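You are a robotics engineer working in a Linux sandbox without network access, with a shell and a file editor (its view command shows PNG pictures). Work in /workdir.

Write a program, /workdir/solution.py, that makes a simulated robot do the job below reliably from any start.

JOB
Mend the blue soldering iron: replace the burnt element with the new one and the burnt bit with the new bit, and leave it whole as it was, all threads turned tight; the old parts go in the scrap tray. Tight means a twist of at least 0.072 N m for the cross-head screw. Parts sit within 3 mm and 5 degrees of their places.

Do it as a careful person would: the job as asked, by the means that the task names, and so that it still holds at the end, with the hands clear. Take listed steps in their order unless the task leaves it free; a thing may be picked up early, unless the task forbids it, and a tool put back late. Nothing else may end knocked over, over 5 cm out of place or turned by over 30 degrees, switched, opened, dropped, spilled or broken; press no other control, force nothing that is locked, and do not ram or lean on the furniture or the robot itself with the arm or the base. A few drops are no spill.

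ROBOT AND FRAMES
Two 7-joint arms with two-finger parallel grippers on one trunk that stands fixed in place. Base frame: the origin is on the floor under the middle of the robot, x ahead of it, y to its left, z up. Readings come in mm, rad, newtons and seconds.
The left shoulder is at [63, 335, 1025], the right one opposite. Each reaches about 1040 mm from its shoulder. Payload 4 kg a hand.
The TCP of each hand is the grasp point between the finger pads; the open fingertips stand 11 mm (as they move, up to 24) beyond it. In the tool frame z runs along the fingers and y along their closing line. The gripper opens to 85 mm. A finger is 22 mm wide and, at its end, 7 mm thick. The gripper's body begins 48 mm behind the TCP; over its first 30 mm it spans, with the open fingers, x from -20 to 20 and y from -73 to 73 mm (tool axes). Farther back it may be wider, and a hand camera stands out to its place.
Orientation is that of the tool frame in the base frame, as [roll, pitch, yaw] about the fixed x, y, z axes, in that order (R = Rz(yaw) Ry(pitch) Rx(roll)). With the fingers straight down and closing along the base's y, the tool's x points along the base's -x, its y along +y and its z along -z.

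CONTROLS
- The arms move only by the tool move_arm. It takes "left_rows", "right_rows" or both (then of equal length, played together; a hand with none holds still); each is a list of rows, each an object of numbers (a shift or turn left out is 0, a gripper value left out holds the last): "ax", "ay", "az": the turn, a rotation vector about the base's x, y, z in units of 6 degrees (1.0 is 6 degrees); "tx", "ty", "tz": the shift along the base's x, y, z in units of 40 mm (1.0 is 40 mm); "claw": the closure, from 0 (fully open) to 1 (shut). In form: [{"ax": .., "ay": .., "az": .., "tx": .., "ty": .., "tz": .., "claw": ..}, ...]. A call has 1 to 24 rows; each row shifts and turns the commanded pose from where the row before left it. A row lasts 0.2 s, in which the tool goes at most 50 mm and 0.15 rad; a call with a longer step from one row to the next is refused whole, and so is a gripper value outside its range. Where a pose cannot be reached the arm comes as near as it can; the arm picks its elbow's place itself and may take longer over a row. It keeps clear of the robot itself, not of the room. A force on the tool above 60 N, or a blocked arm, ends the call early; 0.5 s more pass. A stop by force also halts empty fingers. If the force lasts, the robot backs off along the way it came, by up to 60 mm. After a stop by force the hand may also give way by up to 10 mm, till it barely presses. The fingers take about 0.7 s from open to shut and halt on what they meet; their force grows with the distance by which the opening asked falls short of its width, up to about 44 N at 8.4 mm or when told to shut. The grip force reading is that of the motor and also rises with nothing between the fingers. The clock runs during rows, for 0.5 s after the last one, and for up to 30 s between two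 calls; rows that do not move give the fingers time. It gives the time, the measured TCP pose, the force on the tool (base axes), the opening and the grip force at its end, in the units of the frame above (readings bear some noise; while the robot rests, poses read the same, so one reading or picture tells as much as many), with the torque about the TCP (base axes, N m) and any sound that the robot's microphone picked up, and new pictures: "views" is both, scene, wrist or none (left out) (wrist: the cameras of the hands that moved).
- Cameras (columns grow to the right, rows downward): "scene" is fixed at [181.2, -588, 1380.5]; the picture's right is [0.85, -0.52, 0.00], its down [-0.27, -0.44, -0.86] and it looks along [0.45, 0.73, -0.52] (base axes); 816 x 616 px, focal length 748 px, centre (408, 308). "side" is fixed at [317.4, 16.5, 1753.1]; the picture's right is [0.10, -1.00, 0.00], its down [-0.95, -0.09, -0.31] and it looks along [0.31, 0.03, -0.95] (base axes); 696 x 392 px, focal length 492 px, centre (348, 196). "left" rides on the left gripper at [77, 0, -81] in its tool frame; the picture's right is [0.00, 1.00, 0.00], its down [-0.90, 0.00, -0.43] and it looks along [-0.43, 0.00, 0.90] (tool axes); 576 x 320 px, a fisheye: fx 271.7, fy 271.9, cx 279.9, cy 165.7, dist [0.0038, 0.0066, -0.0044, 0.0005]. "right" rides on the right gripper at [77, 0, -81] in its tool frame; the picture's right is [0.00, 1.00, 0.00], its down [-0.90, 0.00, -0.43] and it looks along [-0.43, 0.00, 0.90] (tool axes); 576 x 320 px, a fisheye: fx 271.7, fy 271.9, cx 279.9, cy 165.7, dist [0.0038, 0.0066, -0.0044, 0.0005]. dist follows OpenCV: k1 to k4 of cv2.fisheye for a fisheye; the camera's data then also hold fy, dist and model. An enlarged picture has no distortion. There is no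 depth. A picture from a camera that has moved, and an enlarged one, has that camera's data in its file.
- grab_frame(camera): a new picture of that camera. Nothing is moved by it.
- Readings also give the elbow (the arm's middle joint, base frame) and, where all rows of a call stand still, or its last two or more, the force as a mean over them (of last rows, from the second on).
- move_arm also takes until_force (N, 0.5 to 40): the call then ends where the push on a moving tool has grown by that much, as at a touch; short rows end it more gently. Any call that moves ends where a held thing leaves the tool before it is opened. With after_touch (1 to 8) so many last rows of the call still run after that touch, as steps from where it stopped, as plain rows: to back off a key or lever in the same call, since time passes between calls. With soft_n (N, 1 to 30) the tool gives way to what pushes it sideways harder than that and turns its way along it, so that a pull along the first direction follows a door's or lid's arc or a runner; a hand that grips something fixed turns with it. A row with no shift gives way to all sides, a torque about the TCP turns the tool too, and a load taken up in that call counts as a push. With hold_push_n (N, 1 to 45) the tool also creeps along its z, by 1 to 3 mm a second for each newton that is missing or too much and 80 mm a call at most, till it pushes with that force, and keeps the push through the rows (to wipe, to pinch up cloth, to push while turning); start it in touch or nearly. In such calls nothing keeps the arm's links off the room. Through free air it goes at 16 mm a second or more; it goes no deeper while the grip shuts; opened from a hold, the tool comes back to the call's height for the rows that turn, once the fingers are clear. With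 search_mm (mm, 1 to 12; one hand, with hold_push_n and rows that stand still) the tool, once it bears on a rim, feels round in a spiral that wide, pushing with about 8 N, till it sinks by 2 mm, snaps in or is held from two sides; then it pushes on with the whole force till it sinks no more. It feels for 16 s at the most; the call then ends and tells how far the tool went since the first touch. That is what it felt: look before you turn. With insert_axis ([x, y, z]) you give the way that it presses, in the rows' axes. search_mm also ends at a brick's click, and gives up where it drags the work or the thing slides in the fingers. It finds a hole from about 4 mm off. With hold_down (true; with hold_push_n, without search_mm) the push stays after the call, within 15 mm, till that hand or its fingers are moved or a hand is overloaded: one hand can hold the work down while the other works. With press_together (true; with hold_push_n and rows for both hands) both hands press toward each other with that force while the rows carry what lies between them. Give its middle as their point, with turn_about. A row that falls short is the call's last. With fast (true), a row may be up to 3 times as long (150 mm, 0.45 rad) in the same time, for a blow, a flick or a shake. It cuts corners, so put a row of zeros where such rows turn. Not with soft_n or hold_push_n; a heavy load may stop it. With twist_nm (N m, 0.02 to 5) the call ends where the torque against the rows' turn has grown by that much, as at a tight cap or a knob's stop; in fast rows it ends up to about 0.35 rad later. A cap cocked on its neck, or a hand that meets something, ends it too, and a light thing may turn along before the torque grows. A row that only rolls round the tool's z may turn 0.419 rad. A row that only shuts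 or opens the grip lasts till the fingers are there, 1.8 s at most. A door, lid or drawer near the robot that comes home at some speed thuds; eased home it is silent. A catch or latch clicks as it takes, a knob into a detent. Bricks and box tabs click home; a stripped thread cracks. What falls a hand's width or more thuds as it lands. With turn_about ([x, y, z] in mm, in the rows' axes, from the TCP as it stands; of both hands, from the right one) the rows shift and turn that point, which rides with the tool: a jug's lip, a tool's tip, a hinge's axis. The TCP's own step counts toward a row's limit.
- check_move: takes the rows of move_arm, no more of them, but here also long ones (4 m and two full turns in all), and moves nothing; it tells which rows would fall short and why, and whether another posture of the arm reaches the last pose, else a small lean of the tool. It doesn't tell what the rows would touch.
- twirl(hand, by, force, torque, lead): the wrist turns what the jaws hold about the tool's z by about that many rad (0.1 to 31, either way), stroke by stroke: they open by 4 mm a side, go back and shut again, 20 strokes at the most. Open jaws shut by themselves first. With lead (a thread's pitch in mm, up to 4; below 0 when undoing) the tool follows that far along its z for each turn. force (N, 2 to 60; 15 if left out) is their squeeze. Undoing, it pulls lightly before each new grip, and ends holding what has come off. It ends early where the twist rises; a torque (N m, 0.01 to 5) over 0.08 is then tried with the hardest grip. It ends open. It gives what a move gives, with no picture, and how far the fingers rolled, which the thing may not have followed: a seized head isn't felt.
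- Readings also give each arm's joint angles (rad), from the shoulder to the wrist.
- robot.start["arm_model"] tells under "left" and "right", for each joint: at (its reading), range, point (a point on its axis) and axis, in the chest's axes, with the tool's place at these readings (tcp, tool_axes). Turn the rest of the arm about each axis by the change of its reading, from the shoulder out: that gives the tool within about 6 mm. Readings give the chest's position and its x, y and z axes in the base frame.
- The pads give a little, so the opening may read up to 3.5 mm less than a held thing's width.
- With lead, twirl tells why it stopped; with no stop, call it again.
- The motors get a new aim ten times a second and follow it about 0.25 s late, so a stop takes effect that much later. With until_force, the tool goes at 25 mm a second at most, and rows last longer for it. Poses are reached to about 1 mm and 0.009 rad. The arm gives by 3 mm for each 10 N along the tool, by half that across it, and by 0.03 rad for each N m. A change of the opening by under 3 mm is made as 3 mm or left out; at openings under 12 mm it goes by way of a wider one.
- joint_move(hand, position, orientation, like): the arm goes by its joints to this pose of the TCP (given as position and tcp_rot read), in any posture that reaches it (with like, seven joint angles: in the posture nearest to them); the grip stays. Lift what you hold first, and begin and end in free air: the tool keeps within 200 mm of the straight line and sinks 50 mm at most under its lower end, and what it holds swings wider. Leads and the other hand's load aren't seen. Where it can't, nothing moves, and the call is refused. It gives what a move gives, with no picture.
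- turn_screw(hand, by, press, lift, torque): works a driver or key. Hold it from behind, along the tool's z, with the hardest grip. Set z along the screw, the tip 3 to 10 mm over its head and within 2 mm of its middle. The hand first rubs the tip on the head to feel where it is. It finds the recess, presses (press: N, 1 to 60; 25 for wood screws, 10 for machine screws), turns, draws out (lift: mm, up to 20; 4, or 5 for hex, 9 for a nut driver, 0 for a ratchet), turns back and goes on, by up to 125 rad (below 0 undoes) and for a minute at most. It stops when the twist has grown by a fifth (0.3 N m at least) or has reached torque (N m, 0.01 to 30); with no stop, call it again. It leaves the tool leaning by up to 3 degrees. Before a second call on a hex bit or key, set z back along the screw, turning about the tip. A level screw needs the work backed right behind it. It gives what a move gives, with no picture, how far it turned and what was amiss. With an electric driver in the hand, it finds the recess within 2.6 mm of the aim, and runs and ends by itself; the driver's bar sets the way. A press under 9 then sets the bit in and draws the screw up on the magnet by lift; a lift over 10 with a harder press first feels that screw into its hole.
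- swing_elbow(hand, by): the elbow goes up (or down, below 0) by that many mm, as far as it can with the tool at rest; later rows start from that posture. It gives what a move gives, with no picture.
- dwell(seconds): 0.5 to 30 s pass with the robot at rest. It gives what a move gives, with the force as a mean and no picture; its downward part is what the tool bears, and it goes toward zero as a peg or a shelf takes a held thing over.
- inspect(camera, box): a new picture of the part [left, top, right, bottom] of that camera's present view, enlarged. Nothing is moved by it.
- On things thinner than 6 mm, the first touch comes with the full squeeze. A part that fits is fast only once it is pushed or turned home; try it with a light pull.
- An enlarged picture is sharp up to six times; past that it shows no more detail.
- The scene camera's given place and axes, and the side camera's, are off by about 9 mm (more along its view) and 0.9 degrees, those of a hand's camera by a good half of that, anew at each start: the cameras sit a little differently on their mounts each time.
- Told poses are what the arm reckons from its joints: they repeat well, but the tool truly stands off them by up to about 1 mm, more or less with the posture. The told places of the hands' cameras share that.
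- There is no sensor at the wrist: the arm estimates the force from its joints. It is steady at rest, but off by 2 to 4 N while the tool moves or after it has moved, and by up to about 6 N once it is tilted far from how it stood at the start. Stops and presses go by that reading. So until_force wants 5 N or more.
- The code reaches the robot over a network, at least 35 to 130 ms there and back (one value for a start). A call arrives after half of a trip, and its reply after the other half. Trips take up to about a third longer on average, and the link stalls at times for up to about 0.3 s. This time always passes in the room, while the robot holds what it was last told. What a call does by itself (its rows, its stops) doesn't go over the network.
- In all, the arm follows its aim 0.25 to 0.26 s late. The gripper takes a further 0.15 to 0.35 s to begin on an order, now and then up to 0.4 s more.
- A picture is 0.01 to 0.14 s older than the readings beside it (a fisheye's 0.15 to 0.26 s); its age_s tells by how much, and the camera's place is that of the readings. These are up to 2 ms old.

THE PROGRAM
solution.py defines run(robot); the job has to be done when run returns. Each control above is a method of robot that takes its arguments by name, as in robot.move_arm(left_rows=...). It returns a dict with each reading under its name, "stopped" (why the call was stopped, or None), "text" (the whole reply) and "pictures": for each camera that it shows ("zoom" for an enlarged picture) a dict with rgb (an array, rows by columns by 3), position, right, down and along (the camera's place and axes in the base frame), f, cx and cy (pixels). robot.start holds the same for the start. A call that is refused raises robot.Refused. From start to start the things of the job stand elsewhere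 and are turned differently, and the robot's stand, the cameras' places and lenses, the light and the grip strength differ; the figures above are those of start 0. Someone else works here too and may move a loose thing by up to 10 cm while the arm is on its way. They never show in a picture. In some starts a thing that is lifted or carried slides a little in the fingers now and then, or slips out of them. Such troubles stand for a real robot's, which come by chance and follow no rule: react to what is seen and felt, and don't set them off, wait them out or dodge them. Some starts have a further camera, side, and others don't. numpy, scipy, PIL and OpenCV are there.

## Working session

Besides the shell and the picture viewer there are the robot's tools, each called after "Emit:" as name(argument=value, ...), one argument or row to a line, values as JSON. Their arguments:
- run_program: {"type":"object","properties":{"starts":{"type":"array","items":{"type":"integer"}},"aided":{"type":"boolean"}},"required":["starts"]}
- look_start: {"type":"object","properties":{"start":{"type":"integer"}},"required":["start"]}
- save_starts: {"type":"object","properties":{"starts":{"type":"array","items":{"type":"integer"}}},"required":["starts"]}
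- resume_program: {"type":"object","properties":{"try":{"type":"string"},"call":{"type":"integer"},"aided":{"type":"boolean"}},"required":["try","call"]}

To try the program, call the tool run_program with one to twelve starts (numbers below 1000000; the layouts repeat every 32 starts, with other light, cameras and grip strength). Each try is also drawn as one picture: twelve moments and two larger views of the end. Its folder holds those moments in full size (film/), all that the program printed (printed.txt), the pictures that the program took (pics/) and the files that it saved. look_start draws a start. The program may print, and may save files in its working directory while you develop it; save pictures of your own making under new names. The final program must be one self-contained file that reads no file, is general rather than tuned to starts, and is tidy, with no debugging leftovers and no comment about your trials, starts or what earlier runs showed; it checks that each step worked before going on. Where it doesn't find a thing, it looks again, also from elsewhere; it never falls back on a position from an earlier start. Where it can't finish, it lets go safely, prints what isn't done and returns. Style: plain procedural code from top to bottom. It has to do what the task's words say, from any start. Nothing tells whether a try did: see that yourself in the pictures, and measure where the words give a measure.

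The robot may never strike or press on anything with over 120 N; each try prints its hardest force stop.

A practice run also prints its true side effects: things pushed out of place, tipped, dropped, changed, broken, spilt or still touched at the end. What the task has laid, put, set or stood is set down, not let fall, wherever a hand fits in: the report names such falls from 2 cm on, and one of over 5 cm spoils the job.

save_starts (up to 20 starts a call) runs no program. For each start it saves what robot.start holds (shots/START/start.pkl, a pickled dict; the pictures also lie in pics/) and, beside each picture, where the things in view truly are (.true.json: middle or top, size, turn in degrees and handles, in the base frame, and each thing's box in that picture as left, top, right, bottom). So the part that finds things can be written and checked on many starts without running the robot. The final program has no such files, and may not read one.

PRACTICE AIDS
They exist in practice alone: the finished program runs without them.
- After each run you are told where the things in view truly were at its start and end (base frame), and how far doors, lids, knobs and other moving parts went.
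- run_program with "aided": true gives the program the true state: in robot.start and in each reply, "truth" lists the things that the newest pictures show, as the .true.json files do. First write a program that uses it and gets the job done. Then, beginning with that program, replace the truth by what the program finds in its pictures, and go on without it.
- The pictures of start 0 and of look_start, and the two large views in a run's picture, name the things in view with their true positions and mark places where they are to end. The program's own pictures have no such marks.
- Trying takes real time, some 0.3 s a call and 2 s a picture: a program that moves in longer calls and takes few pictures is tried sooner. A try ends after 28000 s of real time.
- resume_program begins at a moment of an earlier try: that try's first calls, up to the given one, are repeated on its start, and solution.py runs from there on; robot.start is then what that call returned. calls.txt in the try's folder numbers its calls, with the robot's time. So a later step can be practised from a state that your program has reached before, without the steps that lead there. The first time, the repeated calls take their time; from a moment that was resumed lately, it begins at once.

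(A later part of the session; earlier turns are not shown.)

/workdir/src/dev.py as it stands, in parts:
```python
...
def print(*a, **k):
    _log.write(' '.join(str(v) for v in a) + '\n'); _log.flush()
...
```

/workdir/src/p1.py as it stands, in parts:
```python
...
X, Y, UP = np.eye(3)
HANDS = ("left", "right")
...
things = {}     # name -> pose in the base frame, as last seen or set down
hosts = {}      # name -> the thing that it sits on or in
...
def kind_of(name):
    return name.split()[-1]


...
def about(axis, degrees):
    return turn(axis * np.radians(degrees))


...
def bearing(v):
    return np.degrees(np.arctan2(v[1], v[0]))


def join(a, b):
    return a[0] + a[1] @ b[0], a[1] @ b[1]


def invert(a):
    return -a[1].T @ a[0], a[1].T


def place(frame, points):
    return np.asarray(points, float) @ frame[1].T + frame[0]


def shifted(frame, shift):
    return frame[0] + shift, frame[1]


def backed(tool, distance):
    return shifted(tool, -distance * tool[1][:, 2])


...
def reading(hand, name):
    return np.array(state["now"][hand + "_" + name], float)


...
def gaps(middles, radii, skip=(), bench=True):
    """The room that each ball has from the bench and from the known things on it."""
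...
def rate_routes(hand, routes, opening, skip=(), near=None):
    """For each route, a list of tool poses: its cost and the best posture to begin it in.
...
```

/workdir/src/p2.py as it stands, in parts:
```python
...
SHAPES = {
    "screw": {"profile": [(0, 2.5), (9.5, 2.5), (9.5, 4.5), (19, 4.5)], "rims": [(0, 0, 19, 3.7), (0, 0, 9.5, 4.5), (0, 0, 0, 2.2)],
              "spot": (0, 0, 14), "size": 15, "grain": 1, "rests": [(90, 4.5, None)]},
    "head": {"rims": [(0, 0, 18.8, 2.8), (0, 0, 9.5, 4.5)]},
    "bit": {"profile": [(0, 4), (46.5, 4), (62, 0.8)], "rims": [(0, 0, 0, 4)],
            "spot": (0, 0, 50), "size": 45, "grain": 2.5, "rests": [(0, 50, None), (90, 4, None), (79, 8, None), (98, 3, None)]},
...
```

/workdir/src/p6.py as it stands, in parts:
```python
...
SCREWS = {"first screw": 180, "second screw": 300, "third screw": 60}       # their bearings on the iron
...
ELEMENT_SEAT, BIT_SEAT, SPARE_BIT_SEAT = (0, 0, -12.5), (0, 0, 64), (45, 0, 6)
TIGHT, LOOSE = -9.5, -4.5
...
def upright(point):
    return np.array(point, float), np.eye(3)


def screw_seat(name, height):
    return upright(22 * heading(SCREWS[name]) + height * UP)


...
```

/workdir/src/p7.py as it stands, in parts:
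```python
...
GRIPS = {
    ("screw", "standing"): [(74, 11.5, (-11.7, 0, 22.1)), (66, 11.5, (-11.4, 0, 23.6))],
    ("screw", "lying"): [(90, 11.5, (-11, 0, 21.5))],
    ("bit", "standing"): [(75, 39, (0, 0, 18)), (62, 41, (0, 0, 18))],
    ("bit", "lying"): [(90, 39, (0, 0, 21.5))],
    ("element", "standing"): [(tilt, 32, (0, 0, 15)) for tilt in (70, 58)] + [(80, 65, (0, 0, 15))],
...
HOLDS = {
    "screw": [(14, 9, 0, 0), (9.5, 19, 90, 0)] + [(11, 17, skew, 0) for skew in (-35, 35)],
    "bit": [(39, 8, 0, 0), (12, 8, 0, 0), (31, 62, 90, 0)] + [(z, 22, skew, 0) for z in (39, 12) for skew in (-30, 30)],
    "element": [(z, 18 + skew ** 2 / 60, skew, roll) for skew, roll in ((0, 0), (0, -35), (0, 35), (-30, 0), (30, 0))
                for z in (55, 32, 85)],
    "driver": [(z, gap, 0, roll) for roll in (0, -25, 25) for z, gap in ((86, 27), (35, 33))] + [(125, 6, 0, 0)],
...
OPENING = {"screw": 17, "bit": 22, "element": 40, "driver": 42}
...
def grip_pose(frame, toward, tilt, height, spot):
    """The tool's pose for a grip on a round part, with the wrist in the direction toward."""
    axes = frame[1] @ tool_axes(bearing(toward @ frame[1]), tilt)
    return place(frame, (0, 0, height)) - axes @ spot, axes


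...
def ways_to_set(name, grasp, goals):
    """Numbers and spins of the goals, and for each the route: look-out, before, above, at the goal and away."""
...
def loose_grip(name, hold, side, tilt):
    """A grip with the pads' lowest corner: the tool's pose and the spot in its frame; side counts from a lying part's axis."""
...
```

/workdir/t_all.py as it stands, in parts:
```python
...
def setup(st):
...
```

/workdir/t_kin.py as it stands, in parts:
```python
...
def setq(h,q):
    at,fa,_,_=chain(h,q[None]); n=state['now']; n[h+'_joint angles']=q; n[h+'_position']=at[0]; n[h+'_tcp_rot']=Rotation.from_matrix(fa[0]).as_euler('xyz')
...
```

```bash
cd /workdir && cat > t_near.py <<'EOF'
exec(open('/workdir/t_kin.py').read().split("def job(st)")[0])
def job(a):
    st,kind=a
    setup(st); out=[]; dice=np.random.default_rng(st+100)
    for h in HANDS: setq(h,reading(h,'joint angles'))
    name='lost '+kind; I=things['iron']
    while len(out)<8:
        t,hh,_=SHAPES[kind]['rests'][kind in('bit','element')]
        R=about(UP,dice.uniform(0,360))@about(Y,t); m=place(I,(dice.uniform(-75,95),dice.uniform(-90,90),0)); m[2]=740+hh
        L=SHAPES[kind]['profile'][-1][0]; f=(m-R@(0,0,L/2),R); body=place(invert(I),place(f,np.linspace(0,L,12)[:,None]*UP))
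        onb=(np.abs(body[:,:2]-(15,0))<(50,55)).all(1); f=shifted(f,6*UP*onb.any()); body=place(f,np.linspace(0,L,12)[:,None]*UP)
        things.pop(name,0)
        if gaps(body,0,bench=False).min()<(-12 if kind!='element' else 0) or np.linalg.norm(place(invert(I),body)[:,:2]-(32,0),axis=1).min()<14: continue
        things[name]=f; best=(99,); old=99
        sides=list(itertools.product((0,180),(0,25,45,62)))
        for hand,(rank,hold) in itertools.product(HANDS,enumerate(HOLDS[kind])):
            tools=[loose_grip(name,hold,*s)[0] for s in sides]
            c=rate_routes(hand,[[backed(t,55),t,shifted(t,30*UP)] for t in tools],hold[1]+10,[name])[0]
            best=min(best,(c.min(),hold,sides[c.argmin()]))
            if rank<3 and not hold[3] and hold[2] in(0,90): old=min(old,c.min())
        out.append((kind,old,best,place(invert(I),m)[:2],bearing(R[:,2])))
    return out
with Pool(2) as P: R=sum(P.map(job,[(s,k) for k in sys.argv[1].split(',') for s in (1,3,5,18)],1),[])
for k in sys.argv[1].split(','):
    r=[x for x in R if x[0]==k]; print(k,'old ok',np.mean([x[1]<12 for x in r]),'new ok',np.mean([x[2][0]<12 for x in r]))
    for x in r:
        if x[2][0]>=12: print('   ',x[3].round(),round(x[4]),round(x[2][0]))
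EOF
time python t_near.py screw,bit,element
```

```text
screw old ok 0.6875 new ok 0.75
    [ -9. -26.] -153 99
    [ 7. 43.] 158 19
    [-32. -80.] 40 22
    [ 69. -23.] 13 99
    [ -8. -53.] -178 27
    [17. 20.] -42 99
    [ 61. -22.] -142 54
    [-30.   7.] -138 95
bit old ok 0.6875 new ok 0.75
    [ -9. -26.] -153 80
    [-37. -57.] 113 39
    [ 35. -55.] -28 69
    [ 69. -23.] 13 99
    [ -8. -53.] -178 26
    [40. 20.] 125 84
    [34. 24.] -178 99
    [-30.   7.] -138 43
element old ok 0.78125 new ok 1.0
real	0m58.288s
user	1m51.725s
sys	0m3.440s
```

```bash
cd /workdir && cat > t_lie2.py <<'EOF'
exec(open('/workdir/t_kin.py').read().split("def job(st)")[0])
def job(st):
    setup(st); out=[]
    for h in HANDS: setq(h,reading(h,'joint angles'))
    things['old bit']=things['new bit']; hosts.pop('old bit')
    for name,seat in [(n,screw_seat(n,LOOSE)) for n in SCREWS]+[('new bit',upright(BIT_SEAT)),('old element',upright(ELEMENT_SEAT))]:
        k=kind_of(name); t,hh,_=SHAPES[k]['rests'][k!='screw']; o=[]
        f=(np.zeros(3),about(Y,t))
        for grip in GRIPS[k,'lying']:
          for h in HANDS:
            g=join(invert(grip_pose(f,UP,*grip)),f)
            o.append('%.1f'%min(99,rate_routes(h,ways_to_set(name,g,[join(things['iron'],seat)])[1],OPENING[k],[name])[0].min()))
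        out.append('/'.join(o))
    return st,things['iron'][0][:2],out
with Pool(2) as P:
    for r in P.map(job,[int(a) for a in sys.argv[1:]],1): print(r)
EOF
time python t_lie2.py 0 1 2 3 5 6 7 17 18 27
```

```text
(0, array([625., 120.]), ['1.6/1.6', '99.0/1.1', '1.2/99.0', '1.3/1.4', '1.6/1.6/0.9/0.9'])
(1, array([575., 120.]), ['1.6/1.6', '99.0/1.1', '1.1/99.0', '1.3/1.3', '1.6/1.6/0.8/0.9'])
(2, array([625.,  20.]), ['1.6/1.6', '99.0/1.1', '1.1/99.0', '1.3/1.3', '1.5/2.0/0.7/0.9'])
(3, array([675.,  70.]), ['1.5/1.6', '99.0/1.1', '1.2/99.0', '1.4/1.4', '1.3/1.6/0.9/0.8'])
(5, array([625., -30.]), ['1.6/1.6', '99.0/1.1', '1.1/99.0', '1.3/1.3', '1.6/2.0/0.8/0.8'])
(6, array([675., 120.]), ['1.5/1.6', '99.0/1.1', '1.2/99.0', '1.3/1.4', '1.2/1.5/0.9/0.8'])
(7, array([625.,  70.]), ['1.6/1.6', '99.0/1.1', '1.1/99.0', '1.3/1.4', '1.6/1.7/0.8/0.9'])
(17, array([575., -30.]), ['1.6/1.6', '99.0/1.1', '1.1/99.0', '1.3/1.3', '1.6/1.9/1.0/1.5'])
(18, array([575.,  20.]), ['1.7/1.6', '99.0/1.1', '1.1/99.0', '1.3/1.3', '1.6/1.6/1.1/1.0'])
(27, array([625., 170.]), ['1.5/1.6', '99.0/1.1', '1.2/99.0', '1.3/1.4', '1.5/1.6/0.9/0.8'])
real	0m13.208s
user	0m24.793s
sys	0m0.646s
```

```bash
cd /workdir && ls && wc -l src/*.py && cat mk.sh && cat drops.py
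```

```text
cal0.py
cal1.py
cal2.py
dims.py
drops.py
e.py
ed.py
kin.py
lg.sh
lib0.py
log.txt
mk.sh
mkdrops.py
off.py
offall.py
pics
runs
sh.py
shots
solution.py
src
src_031
src_032
start0
t1.py
t2.py
t_absent.py
t_aim.py
t_aim2.py
t_all.py
t_all2.py
t_b1.py
t_b2.py
t_balls.py
t_bare.py
t_bare2.py
t_bench.py
t_cam.py
t_cases.py
t_ch.py
t_diff.py
t_drop.py
t_fl.py
t_h.py
t_h2.py
t_hand.py
t_hv.py
t_kin.py
t_lie.py
t_lie2.py
t_m.py
t_m2.py
t_near.py
t_nov.py
t_pairs.py
t_pass.py
t_paths.py
t_pk.py
t_pr.py
t_q.py
t_q2.py
t_q3.py
t_r.py
t_reach.py
t_ref.py
t_refit.py
t_search.py
t_sh.py
t_spin.py
t_st.py
t_stand.py
t_sv.py
t_tip.py
t_tool.py
t_tool2.py
t_way.py
th.py
tmp
tools_sheet.py
vc.py
vf.py
vis0.py
vv.py
vz.py
  188 src/dev.py
  390 src/p1.py
   62 src/p2.py
   39 src/p3.py
  329 src/p4.py
   55 src/p5.py
  233 src/p6.py
  273 src/p7.py
  191 src/p8.py
  117 src/p9.py
 1877 total
#!/bin/bash
# usage: mk.sh LAST "SKIP" "RESUME"
cd /workdir
cat src/p[1-9].py src/dev.py > solution.py
cat drops.py >> solution.py; echo "LAST=${1:-99}; SKIP=[${2}]; RESUME=${3:-None}" >> solution.py
python -c "import ast;ast.parse(open('/workdir/solution.py').read())" && wc -l solution.py
DROPS.update({'[331, 179, 1219]': [(1, 'way'), (2, 'way'), (3, 'way'), (5, 'way'), (6, 'way'), (7, 'way'), (9, 'way'), (12, 'way')], '[379, 259, 1203]': [(1, 'way'), (3, 'way'), (4, 'way'), (6, 'way'), (7, 'way'), (8, 'way'), (12, 'way'), (10, 'route')], '[432, 158, 1144]': [(2, 'way'), (4, 'way'), (5, 'way'), (7, 'way'), (8, 'way'), (9, 'way'), (10, 'way'), (12, 'way'), (6, 'route')], '[356, 122, 1164]': [(1, 'way'), (2, 'way'), (3, 'way'), (6, 'way'), (7, 'way'), (8, 'way'), (10, 'way'), (12, 'route'), (5, 'route')]})
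```

```bash
cd /workdir && cat src/p1.py src/p2.py
```

```text
"""Mend the soldering iron: change its element and its bit.

Lengths are in mm. A pose is a pair (position, rotation matrix). The frame of a
round part has its origin at the part's foot and its z along the part's axis.
"""
import contextlib
import functools
import itertools
import time

import cv2
import numpy as np
from scipy.ndimage import maximum_filter1d
from scipy.optimize import least_squares
from scipy.spatial.transform import Rotation

X, Y, UP = np.eye(3)
HANDS = ("left", "right")
SIDE = {"left": 1, "right": -1}
BENCH_EDGE = 400        # x of the front edge

state = {"vain hunts": 0, "dice": np.random.default_rng(0)}     # also the robot, its last reading, the bench's height
things = {}     # name -> pose in the base frame, as last seen or set down
hosts = {}      # name -> the thing that it sits on or in
held = {}       # hand -> (name, pose in the tool frame)
homes = {}      # name -> the pose that it was first taken from
stations = []   # views of the bench as it was at first


class Failed(Exception):
    """A step did not work."""


class NoWay(Failed):
    """An arm cannot get to a place."""


class Dropped(Failed):
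    """A thing has left the fingers; the arguments are its name and the place."""


def kind_of(name):
    return name.split()[-1]


def other_hand(hand):
    return HANDS[hand == "left"]


# ---------------------------------------------------------------- geometry

def unit(v):
    return v / np.linalg.norm(v, axis=-1, keepdims=True)


def turn(vector):
    return Rotation.from_rotvec(vector).as_matrix()


def turn_between(a, b):
    return Rotation.from_matrix(b @ np.swapaxes(a, -1, -2)).as_rotvec()


def about(axis, degrees):
    return turn(axis * np.radians(degrees))


def heading(degrees):
    return about(UP, degrees) @ X


def bearing(v):
    return np.degrees(np.arctan2(v[1], v[0]))


def join(a, b):
    return a[0] + a[1] @ b[0], a[1] @ b[1]


def invert(a):
    return -a[1].T @ a[0], a[1].T


def place(frame, points):
    return np.asarray(points, float) @ frame[1].T + frame[0]


def shifted(frame, shift):
    return frame[0] + shift, frame[1]


def backed(tool, distance):
    return shifted(tool, -distance * tool[1][:, 2])


def spun(frame, degrees):
    return frame[0], frame[1] @ about(UP, degrees)


def close(a, b, distance, degrees):
    return np.linalg.norm(a[0] - b[0]) < distance and np.linalg.norm(turn_between(a[1], b[1])) < np.radians(degrees)


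def tool_axes(side, tilt):
    """The tool leans by tilt from straight down, its wrist toward the bearing side, its camera on top."""
    return about(UP, side) @ about(Y, tilt + 180)


# ---------------------------------------------------------------- readings and plain moves

def call(name, **args):
    reply = getattr(state["robot"], name)(**args)
    if "left_position" in reply:
        state["now"] = reply
    return reply


def reading(hand, name):
    return np.array(state["now"][hand + "_" + name], float)


def pose(hand):
    return reading(hand, "position"), Rotation.from_euler("xyz", reading(hand, "tcp_rot")).as_matrix()


def width(hand):
    return float(reading(hand, "gripper_width"))


def fingertip(opening):
    """How far the fingertips stand beyond the TCP."""
    return np.sqrt(57.5 ** 2 - (opening / 2 - 5.7) ** 2) - 33


def row(shift=(0, 0, 0), spin=(0, 0, 0)):
    values = np.r_[np.asarray(shift) / 40, np.degrees(spin) / 6]
    return dict(zip(("tx", "ty", "tz", "ax", "ay", "az"), values.tolist()))


def check_grip(hand, stopped=None):
    if hand in held and "left the tool" in (stopped or ""):
        set_fingers(hand, 0)
    if hand in held and width(hand) < 3:
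        name, grasp = held.pop(hand)
        raise Dropped(name, join(pose(hand), grasp)[0])


def play(hand, rows, **how):
    """Run rows; tell why they were stopped, if they were."""
    for first in range(0, len(rows), 24):
        stopped = call("move_arm", **{hand + "_rows": rows[first:first + 24]}, **how)["stopped"]
        check_grip(hand, stopped)
        if stopped:
            return stopped
    return None


def shift_by(hand, shift, step=30, **how):
    count = int(np.linalg.norm(shift) / step) + 1
    return play(hand, [row(np.asarray(shift) / count)] * count, **how)


def move_to(hand, goal, step=30, **how):
    start = pose(hand)
    shift, spin = goal[0] - start[0], turn_between(start[1], goal[1])
    count = int(max(np.linalg.norm(shift) / step, np.linalg.norm(spin) / 0.14)) + 1
    return play(hand, [row(shift / count, spin / count)] * count, **how)


def settle(hand, point, goal, within=0.5, tries=4):
    """Nudge the tool until a point of the tool frame is at the goal."""
    for _ in range(tries):
        miss = goal - place(pose(hand), point)
        if np.linalg.norm(miss) < within:
            break
        shift_by(hand, 0.85 * miss)


def set_fingers(hand, opening):
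    call("move_arm", **{hand + "_rows": [{"claw": float(np.clip(1 - opening / 85, 0, 1))}]})


# ---------------------------------------------------------------- the arm's model

def chain(hand, angles):
    """Tool poses, joint points and joint axes for many sets of joint angles."""
    model = state["arms"][hand]
    axes = np.tile(np.array(state["now"]["chest axes"]).T, (len(angles), 1, 1))
    origin = np.tile(state["now"]["chest position"], (len(angles), 1))
    points, hinges = [], []
    for k in range(7):
        point, hinge = np.array(model["point"][k]), unit(np.array(model["axis"][k]))
        points.append(axes @ point + origin)
        hinges.append(axes @ hinge)
        axes = axes @ turn(np.outer(angles[:, k] - model["at"][k], hinge))
        origin = points[-1] - axes @ point
    return (axes @ model["tcp"] + origin, axes @ np.array(model["tool_axes"]).T,
            np.stack(points, 1), np.stack(hinges, 1))


def solve_joints(hand, angles, position, axes, rounds):
    """Damped inverse kinematics; gives the angles, the miss in mm and the nearness to a singular posture."""
    low, high = np.array(state["arms"][hand]["range"]).T
    for _ in range(rounds):
        at, facing, points, hinges = chain(hand, angles)
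        miss = np.hstack([(position - at) / 300, turn_between(facing, axes)])
        rates = np.concatenate([np.cross(hinges, at[:, None] - points) / 300, hinges], 2)
        gram = np.swapaxes(rates, 1, 2) @ rates
        step = (rates @ np.linalg.solve(gram + 1e-3 * np.eye(6), miss[..., None]))[..., 0]
        step /= np.maximum(1, np.abs(step).max(1, keepdims=True) / 0.5)
        angles = np.clip(angles + step, low + 0.06, high - 0.06)
    return angles, 300 * np.linalg.norm(miss, axis=1), np.sqrt(np.abs(np.linalg.eigvalsh(gram)[:, 0]))


def arm_balls(hand, angles, opening):
    """Balls that cover the hand and the forearm: their middles and radii."""
    at, facing, points, _ = chain(hand, angles)
    tip, half = fingertip(opening), opening / 2
    balls = [(77, 0, -100, 25), (50, 0, -125, 25), (0, 0, -70, 25)]
    balls += [(0, 0, z, 40) for z in (-120, -155, -195, -235, -275)] + [(0, 0, -310, 58)]
    for s in (-1, 1):
        balls += [(-43, 9 * s, -92, 12), (-43, 9 * s, -110, 12), (56, 27 * s, -154, 22)]
        balls += [(x, s * (half + y), tip - z, 0) for x in (-11, 11) for y, z in ((0, 2), (7, 2), (10, 18), (16, 38))]
        balls += [(x, s * half * share, tip - 2, 0) for x in (-11, 11) for share in (0.2, 0.5, 0.75)]      # between the fingers
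        balls += [(0, s * (half + 12), tip - 55, 17), (0, s * (half / 3 + 40), -63, 21)]
    balls = np.array(balls)
    middles = at[:, None] + balls[:, :3] @ np.swapaxes(facing, 1, 2)
    forearm = [points[:, 5] + (points[:, 3] - points[:, 5]) * f for f in (0.2, 0.4, 0.6, 0.8, 1)]
    return np.concatenate([middles, np.stack(forearm, 1)], 1), np.r_[balls[:, 3], [55] * 5]


def gaps(middles, radii, skip=(), bench=True):
    """The room that each ball has from the bench and from the known things on it."""
    room = middles[..., 2] - (state["bench"] if bench else 0)
    for name, frame in things.items():
        if name in skip:
            continue
        for a, b, radius, top in BULK[kind_of(name)]:
            a, b = place(frame, [a, b])
            run = (b - a)[:2]
            off = middles[..., :2] - a[:2]
            off = off - np.clip(off @ run / (run @ run + 1e-9), 0, 1)[..., None] * run
            out, over = np.linalg.norm(off, axis=-1) - radius, middles[..., 2] - max(a[2], b[2]) - top
            room = np.minimum(room, np.hypot(np.maximum(out, 0), np.maximum(over, 0))
                              + np.minimum(np.maximum(out, over), 0))
    return room - radii


def load_balls(hand, angles):
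    """Balls that cover what the hand holds."""
    if hand not in held:
        return np.empty((len(angles), 0, 3)), np.empty(0)
    name, grasp = held[hand]
    at, facing, _, _ = chain(hand, angles)
    balls = np.array([(*end, radius) for a, b, radius, _ in BULK[kind_of(name)] for end in np.linspace(a, b, 5)])
    return at[:, None] + place(grasp, balls[:, :3]) @ np.swapaxes(facing, 1, 2), balls[:, 3]


def clearance(hand, angles, opening, skip=(), loaded=False):
    """The least room of the arm, and if loaded of what it holds, in each posture."""
    middles, radii = arm_balls(hand, angles, opening)
    room = (gaps(middles, radii, skip) - np.minimum(radii, 30) / 3).min(1)
    middles, radii = middles[:, radii > 20], radii[radii > 20]
    if loaded and hand in held:
        load = load_balls(hand, angles)
        room = np.minimum(room, gaps(*load, skip).min(1))
        middles, radii = np.concatenate([middles, load[0]], 1), np.r_[radii, load[1]]
    other = other_hand(hand)
    posture = reading(other, "joint angles")[None]
    for theirs, their_radii in (arm_balls(other, posture, width(other)), load_balls(other, posture)):
        apart = np.linalg.norm(middles[:, :, None] - theirs[0], axis=-1) - radii[:, None] - their_radii
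        room = np.minimum(room, apart.min((1, 2), initial=1e3) - 10)
    return room


def over_trunk(hand, angles):
    """How far the elbow or the wrist comes over the trunk, where the arm refuses to go."""
    return np.maximum(415 - np.linalg.norm(chain(hand, angles)[2][:, 3:, :2] - (-300, 0), axis=2).min(1), 0)


def rate_routes(hand, routes, opening, skip=(), near=None):
    """For each route, a list of tool poses: its cost and the best posture to begin it in.

    Postures like the present one, or like near, are preferred; the more so for carrying a load between them.
    """
    weight = 0.8 if hand in held or near is not None else 0.3
    here = reading(hand, "joint angles") if near is None else near
    seeds = [here] + [[here[0] / 2, 0.6, 0, 1.5, roll, pitch, spin] for roll, pitch in ((0, 1), (0, -0.6), (1.5, 1), (-1.5, 1))
                      for spin in (-2, 0, 2)]
    positions = np.repeat([[p for p, _ in route] for route in routes], len(seeds), 0)
    axes = np.repeat([[a for _, a in route] for route in routes], len(seeds), 0)
    low, high = np.array(state["arms"][hand]["range"]).T
    first = angles = solve_joints(hand, np.tile(seeds, (len(routes), 1)), positions[:, 0], axes[:, 0], 20)[0]
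    worst = np.zeros(len(angles))
    for k in range(positions.shape[1]):
        angles, miss, ease = solve_joints(hand, angles, positions[:, k], axes[:, k], 5)
        margin = np.minimum(angles - low, high - angles).min(1)
        room = clearance(hand, angles, opening, skip)
        worst = np.maximum(worst, 10 * np.maximum(miss - 0.5, 0) + 20 * np.maximum(0.3 - margin, 0)
                           + 60 * np.maximum(0.12 - ease, 0) + 10 * np.maximum(0.5 - room, 0)
                           + 0.15 * np.maximum(12 - room, 0) + np.maximum(np.abs(angles[:, 2]) - 0.8, 0)
                           + 0.12 * over_trunk(hand, angles))
    cost = (worst + weight * np.abs(first - here).max(1)).reshape(len(routes), -1)
    return cost.min(1), first.reshape(len(routes), -1, 7)[np.arange(len(routes)), cost.argmin(1)]


def ways_between(hand, ends, attempt):
    """Ways from one posture to another, as lists of postures: the direct one, raised ones, then random ones."""
    if attempt < 2:
        yield ends
    dice, line = np.random.default_rng(attempt), chain(hand, ends)[0]
    raised = (100, 0), (160, 0), (220, 0), (290, 0), (290, 80), (360, 60), (360, 160)
    detours = [(count, height, back, straight, 0) for height, back in raised[2 * max(attempt - 1, 0):]
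               for count, straight in ((2, 0), (4, 0), (5, 1))]
    detours += [(4 + k % 2, *dice.uniform((150, -60, 0), (400, 180, 1)), 0.25) for k in range(80)]
    for count, height, back, straight, scatter in detours:
        knots = np.linspace(*ends, count) + scatter * dice.normal(size=(count, 7)) * np.r_[0.3, [1] * (count - 2), 0.3][:, None]
        at, facing, points, _ = chain(hand, knots)
        at += straight * (np.linspace(*line, count) - at)
        at += back * unit((points[:, 1] - at) * (1, 1, 0))
        at[:, 2] = np.maximum(at[:, 2], state["bench"] + height)
        yield np.vstack([ends[0], solve_joints(hand, knots, at, facing, 10)[0], ends[1]])


def stray(points):
    """How far a way leads out of the bench's middle, or high over it; loads are carried low and clear of the edges."""
    low = np.min([points[0], points[-1], (BENCH_EDGE + 90, -380, 0)], 0)
    high = np.max([points[0], points[-1], (750, 380, state["bench"] + 220)], 0)
    return np.linalg.norm((points - np.clip(points, low, high)) * (1, 1, 0.2), axis=1).max()


def plan_way(hand, goal, attempt):
    """Postures up to the goal on the first way that has enough room; near its ends less will do."""
    ends = np.array([reading(hand, "joint angles"), goal])
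    end_rooms = clearance(hand, ends, width(hand), loaded=True) - 2
    best = -np.inf, -np.inf, None
    for way in ways_between(hand, ends, attempt):
        postures = np.vstack([np.linspace(a, b, 25) for a, b in zip(way, way[1:])])
        points, rooms = chain(hand, postures)[0], clearance(hand, postures, width(hand), loaded=True)
        wanted = (end_rooms + 0.2 * np.linalg.norm(points[:, None] - points[[0, -1]], axis=2)).min(1)
        merit = min((rooms - np.minimum(wanted, 25)).min(), 0) - (hand in held) * max(stray(points) - 15, 0) / 30
        merit -= max(over_trunk(hand, postures).max() - over_trunk(hand, ends).max() - 10, 0) / 20
        best = max(best, (merit, rooms.min(), way), key=lambda each: each[0])
        if merit == 0:
            break
    _, room, way = best
    if room < min(*end_rooms, 3):
        return []
    stride = 1 / (1 + attempt % 2)
    return [angles for a, b in zip(way, way[1:])
            for angles in np.linspace(a, b, int(np.ceil(np.abs(b - a)[:6].max() / stride - 0.005)) + 1)[1:]]


def joint_step(hand, angles):
    """Go by the joints to a posture nearby; tell whether the arm got there."""
    at, facing, _, _ = chain(hand, angles[None])
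    try:
        stopped = call("joint_move", hand=hand, position=at[0].tolist(), like=angles.tolist(),
                       orientation=Rotation.from_matrix(facing[0]).as_euler("xyz").tolist())["stopped"]
    except state["robot"].Refused:
        return False
    check_grip(hand, stopped)
    return not stopped


def travel(hand, goal):
    """Go to a posture, on another way if need be; tell whether the arm got there."""
    for attempt in range(5):
        if np.abs(reading(hand, "joint angles") - goal).max() < 0.005:
            return True
        way = plan_way(hand, goal, attempt)
        if way and all(joint_step(hand, angles) for angles in way):
            return True
    return False


def begin_route(hand, routes, opening, skip=(), extra=0, near=None):
    """Choose the best of the routes, go to its first pose and give its number."""
    costs, postures = rate_routes(hand, routes, opening, skip, near)
    for best in np.argsort(costs + extra)[:3]:
        if costs[best] < 12 and travel(hand, postures[best]):
            return best
    raise NoWay("the %s hand finds no way to get there" % hand)


def park(hand):
    if np.linalg.norm(pose(hand)[0] - (380, 430 * SIDE[hand], state["bench"] + 380)) < 20:
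        return
    begin_route(hand, [[(np.array([380, 430 * SIDE[hand], state["bench"] + 380]), tool_axes(side, 10))]
                       for side in (120, 180, 240)], width(hand))


# ---------------------------------------------------------------- the things' shapes

def rectangle(length, breadth, z, corner=0):
    x, y = length / 2, breadth / 2
    return ([((corner - x, s * y, z), (x - corner, s * y, z)) for s in (-1, 1)]
            + [((s * x, corner - y, z), (s * x, y - corner, z)) for s in (-1, 1)])


def ring(z, radius, bearings):
    return [(*(22 * heading(b))[:2], z, radius) for b in bearings]


# Colours as log(red / green), log(green / blue) and how far they may be off.
COLOURS = {"yellow": (0.21, 1.04, 0.5), "red": (0.7, 0.24, 0.33), "wood": (0.25, 0.45, 0.2), "orange": (0.42, 0.35, 0.2),
           "blue": (-0.3, -0.55, 0.48)}
# profile: the round wall as (z, radius); rims: circles as (x, y, z, radius); details: rims for a close fit; edges: lines;
# spot: a point near its middle; size: how far it reaches from there; grain: the size of its telling features;
# rests: ways to rest on the bench as (tilt, height of the spot, colour of the spot).
SHAPES = {
    "screw": {"profile": [(0, 2.5), (9.5, 2.5), (9.5, 4.5), (19, 4.5)], "rims": [(0, 0, 19, 3.7), (0, 0, 9.5, 4.5), (0, 0, 0, 2.2)],
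              "spot": (0, 0, 14), "size": 15, "grain": 1, "rests": [(90, 4.5, None)]},
    "head": {"rims": [(0, 0, 18.8, 2.8), (0, 0, 9.5, 4.5)]},
    "bit": {"profile": [(0, 4), (46.5, 4), (62, 0.8)], "rims": [(0, 0, 0, 4)],
            "spot": (0, 0, 50), "size": 45, "grain": 2.5, "rests": [(0, 50, None), (90, 4, None), (79, 8, None), (98, 3, None)]},
    "element": {"profile": [(0, 6), (11, 6), (11, 30), (12.5, 30), (12.5, 9.15), (99, 9.15)],
                "rims": [(0, 0, 0, 5.7), (0, 0, 12.5, 30), (0, 0, 99, 9.15)],
                "details": [(0, 0, 11, 30), (0, 0, 12.5, 9.15), (0, 0, 99, 4.4)] + ring(12.5, 2.9, range(0, 360, 60)),
                "spot": (0, 0, 50), "size": 55, "grain": 4.5, "rests": [(0, 50, None), (103.5, 20, None), (24, 48, None), (85, 34, None)]},
    "driver": {"profile": [(1, 7), (4, 12.5), (7, 15.3), (11, 16.3), (50, 16.3), (62, 15.3), (79, 12.4), (85, 12), (94.5, 13.1),
                           (97.5, 12.7), (100.5, 11.5), (103.1, 8), (104, 3), (188.5, 3), (188.5, 2.55), (200.5, 2.55), (204, 0.9)],
               "rims": [(0, 0, 16, 16.3), (0, 0, 79, 12.4), (0, 0, 101, 11), (0, 0, 188.5, 3), (0, 0, 204, 0.9)],
               "spot": (0, 0, 92), "size": 112, "grain": 5, "rests": [(91.8, 13, "orange")]},
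    "iron": {"profile": [(-14, 30), (-2, 30)], "rims": [(0, 0, -2, 30), (0, 0, -14, 30)],
             "spot": (0, 0, 0), "size": 40, "grain": 5, "rests": [(0, 142, None)]},
    "tray": {"edges": rectangle(160, 120, 25, 10), "spot": (0, 0, 4), "size": 100, "grain": 6, "rests": [(0, 4, "yellow")]},
    "rack": {"edges": rectangle(160, 50, 22), "rims": [(x, 0, 22, 2.7) for x in (-60, -30, 0)] + [(52, 0, 22, 7.1)],
             "spot": (15, 0, 22), "size": 90, "grain": 5, "rests": [(0, 22, "red")]},
    "spares": {"edges": rectangle(140, 50, 22), "rims": [(-30, 0, 22, 7.3), (45, 0, 22, 5)],
               "spot": (0, 0, 22), "size": 75, "grain": 5, "rests": [(0, 22, "wood")]},
    "pivot": {},
    "pad": {"edges": [((0, y, -15), (0, y, 15)) for y in (-2.5, 2.5)] + [((0, -2, z), (0, 2, z)) for z in (-17, 17)] * 2},
}
SMALL = ("screw", "bit")
THICKNESS = {"screw": 9, "bit": 8, "element": 18, "driver": 27}
# Room that a thing takes up: walls from a to b in its frame, their half width and their height above the line.
BULK = {
    "screw": [((0, 0, 3), (0, 0, 15), 4.5, 4)],
    "bit": [((0, 0, 4), (0, 0, 58), 4, 4)],
    "element": [((0, 0, 9), (0, 0, 90), 11, 9)] + [((0, 0, 11), 21 * heading(b) + 11 * UP, 9, 1) for b in range(0, 360, 45)],
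    "driver": [((0, 0, 17), (0, 0, 87), 17, 17), ((0, 0, 100), (0, 0, 201), 3, 3)],
    "iron": [((0, 0, 0), (0, 0, 0), 30, 0), ((32, -8, 0), (32, 8, 0), 11, -78), ((0, -20, 0), (0, -36, 0), 8, -78)]
    + [((x, -32, 0), (x, 32, 0), 27, -136) for x in (-10, 15, 40)]
    + [((x, -300, 0), (x, 140, 0), 30, top) for x, top in ((255, -75), (290, 0), (330, 125))],      # with the leaflet behind it
    "tray": [(a, b, 3, 28) for a, b in rectangle(154, 114, 0)],
    "rack": [((-60, 0, 0), (60, 0, 0), 28, 22)],
    "spares": [((-50, 0, 0), (50, 0, 0), 28, 22)],
}
# Flat tops that a loose part may come to rest on: middle and half size in the thing's frame, height over the bench.
TOPS = {"iron": ((15, 0), (50, 55), 6), "tray": ((0, 0), (77, 57), 4), "rack": ((0, 0), (80, 25), 22),
        "spares": ((0, 0), (70, 25), 22)}
```

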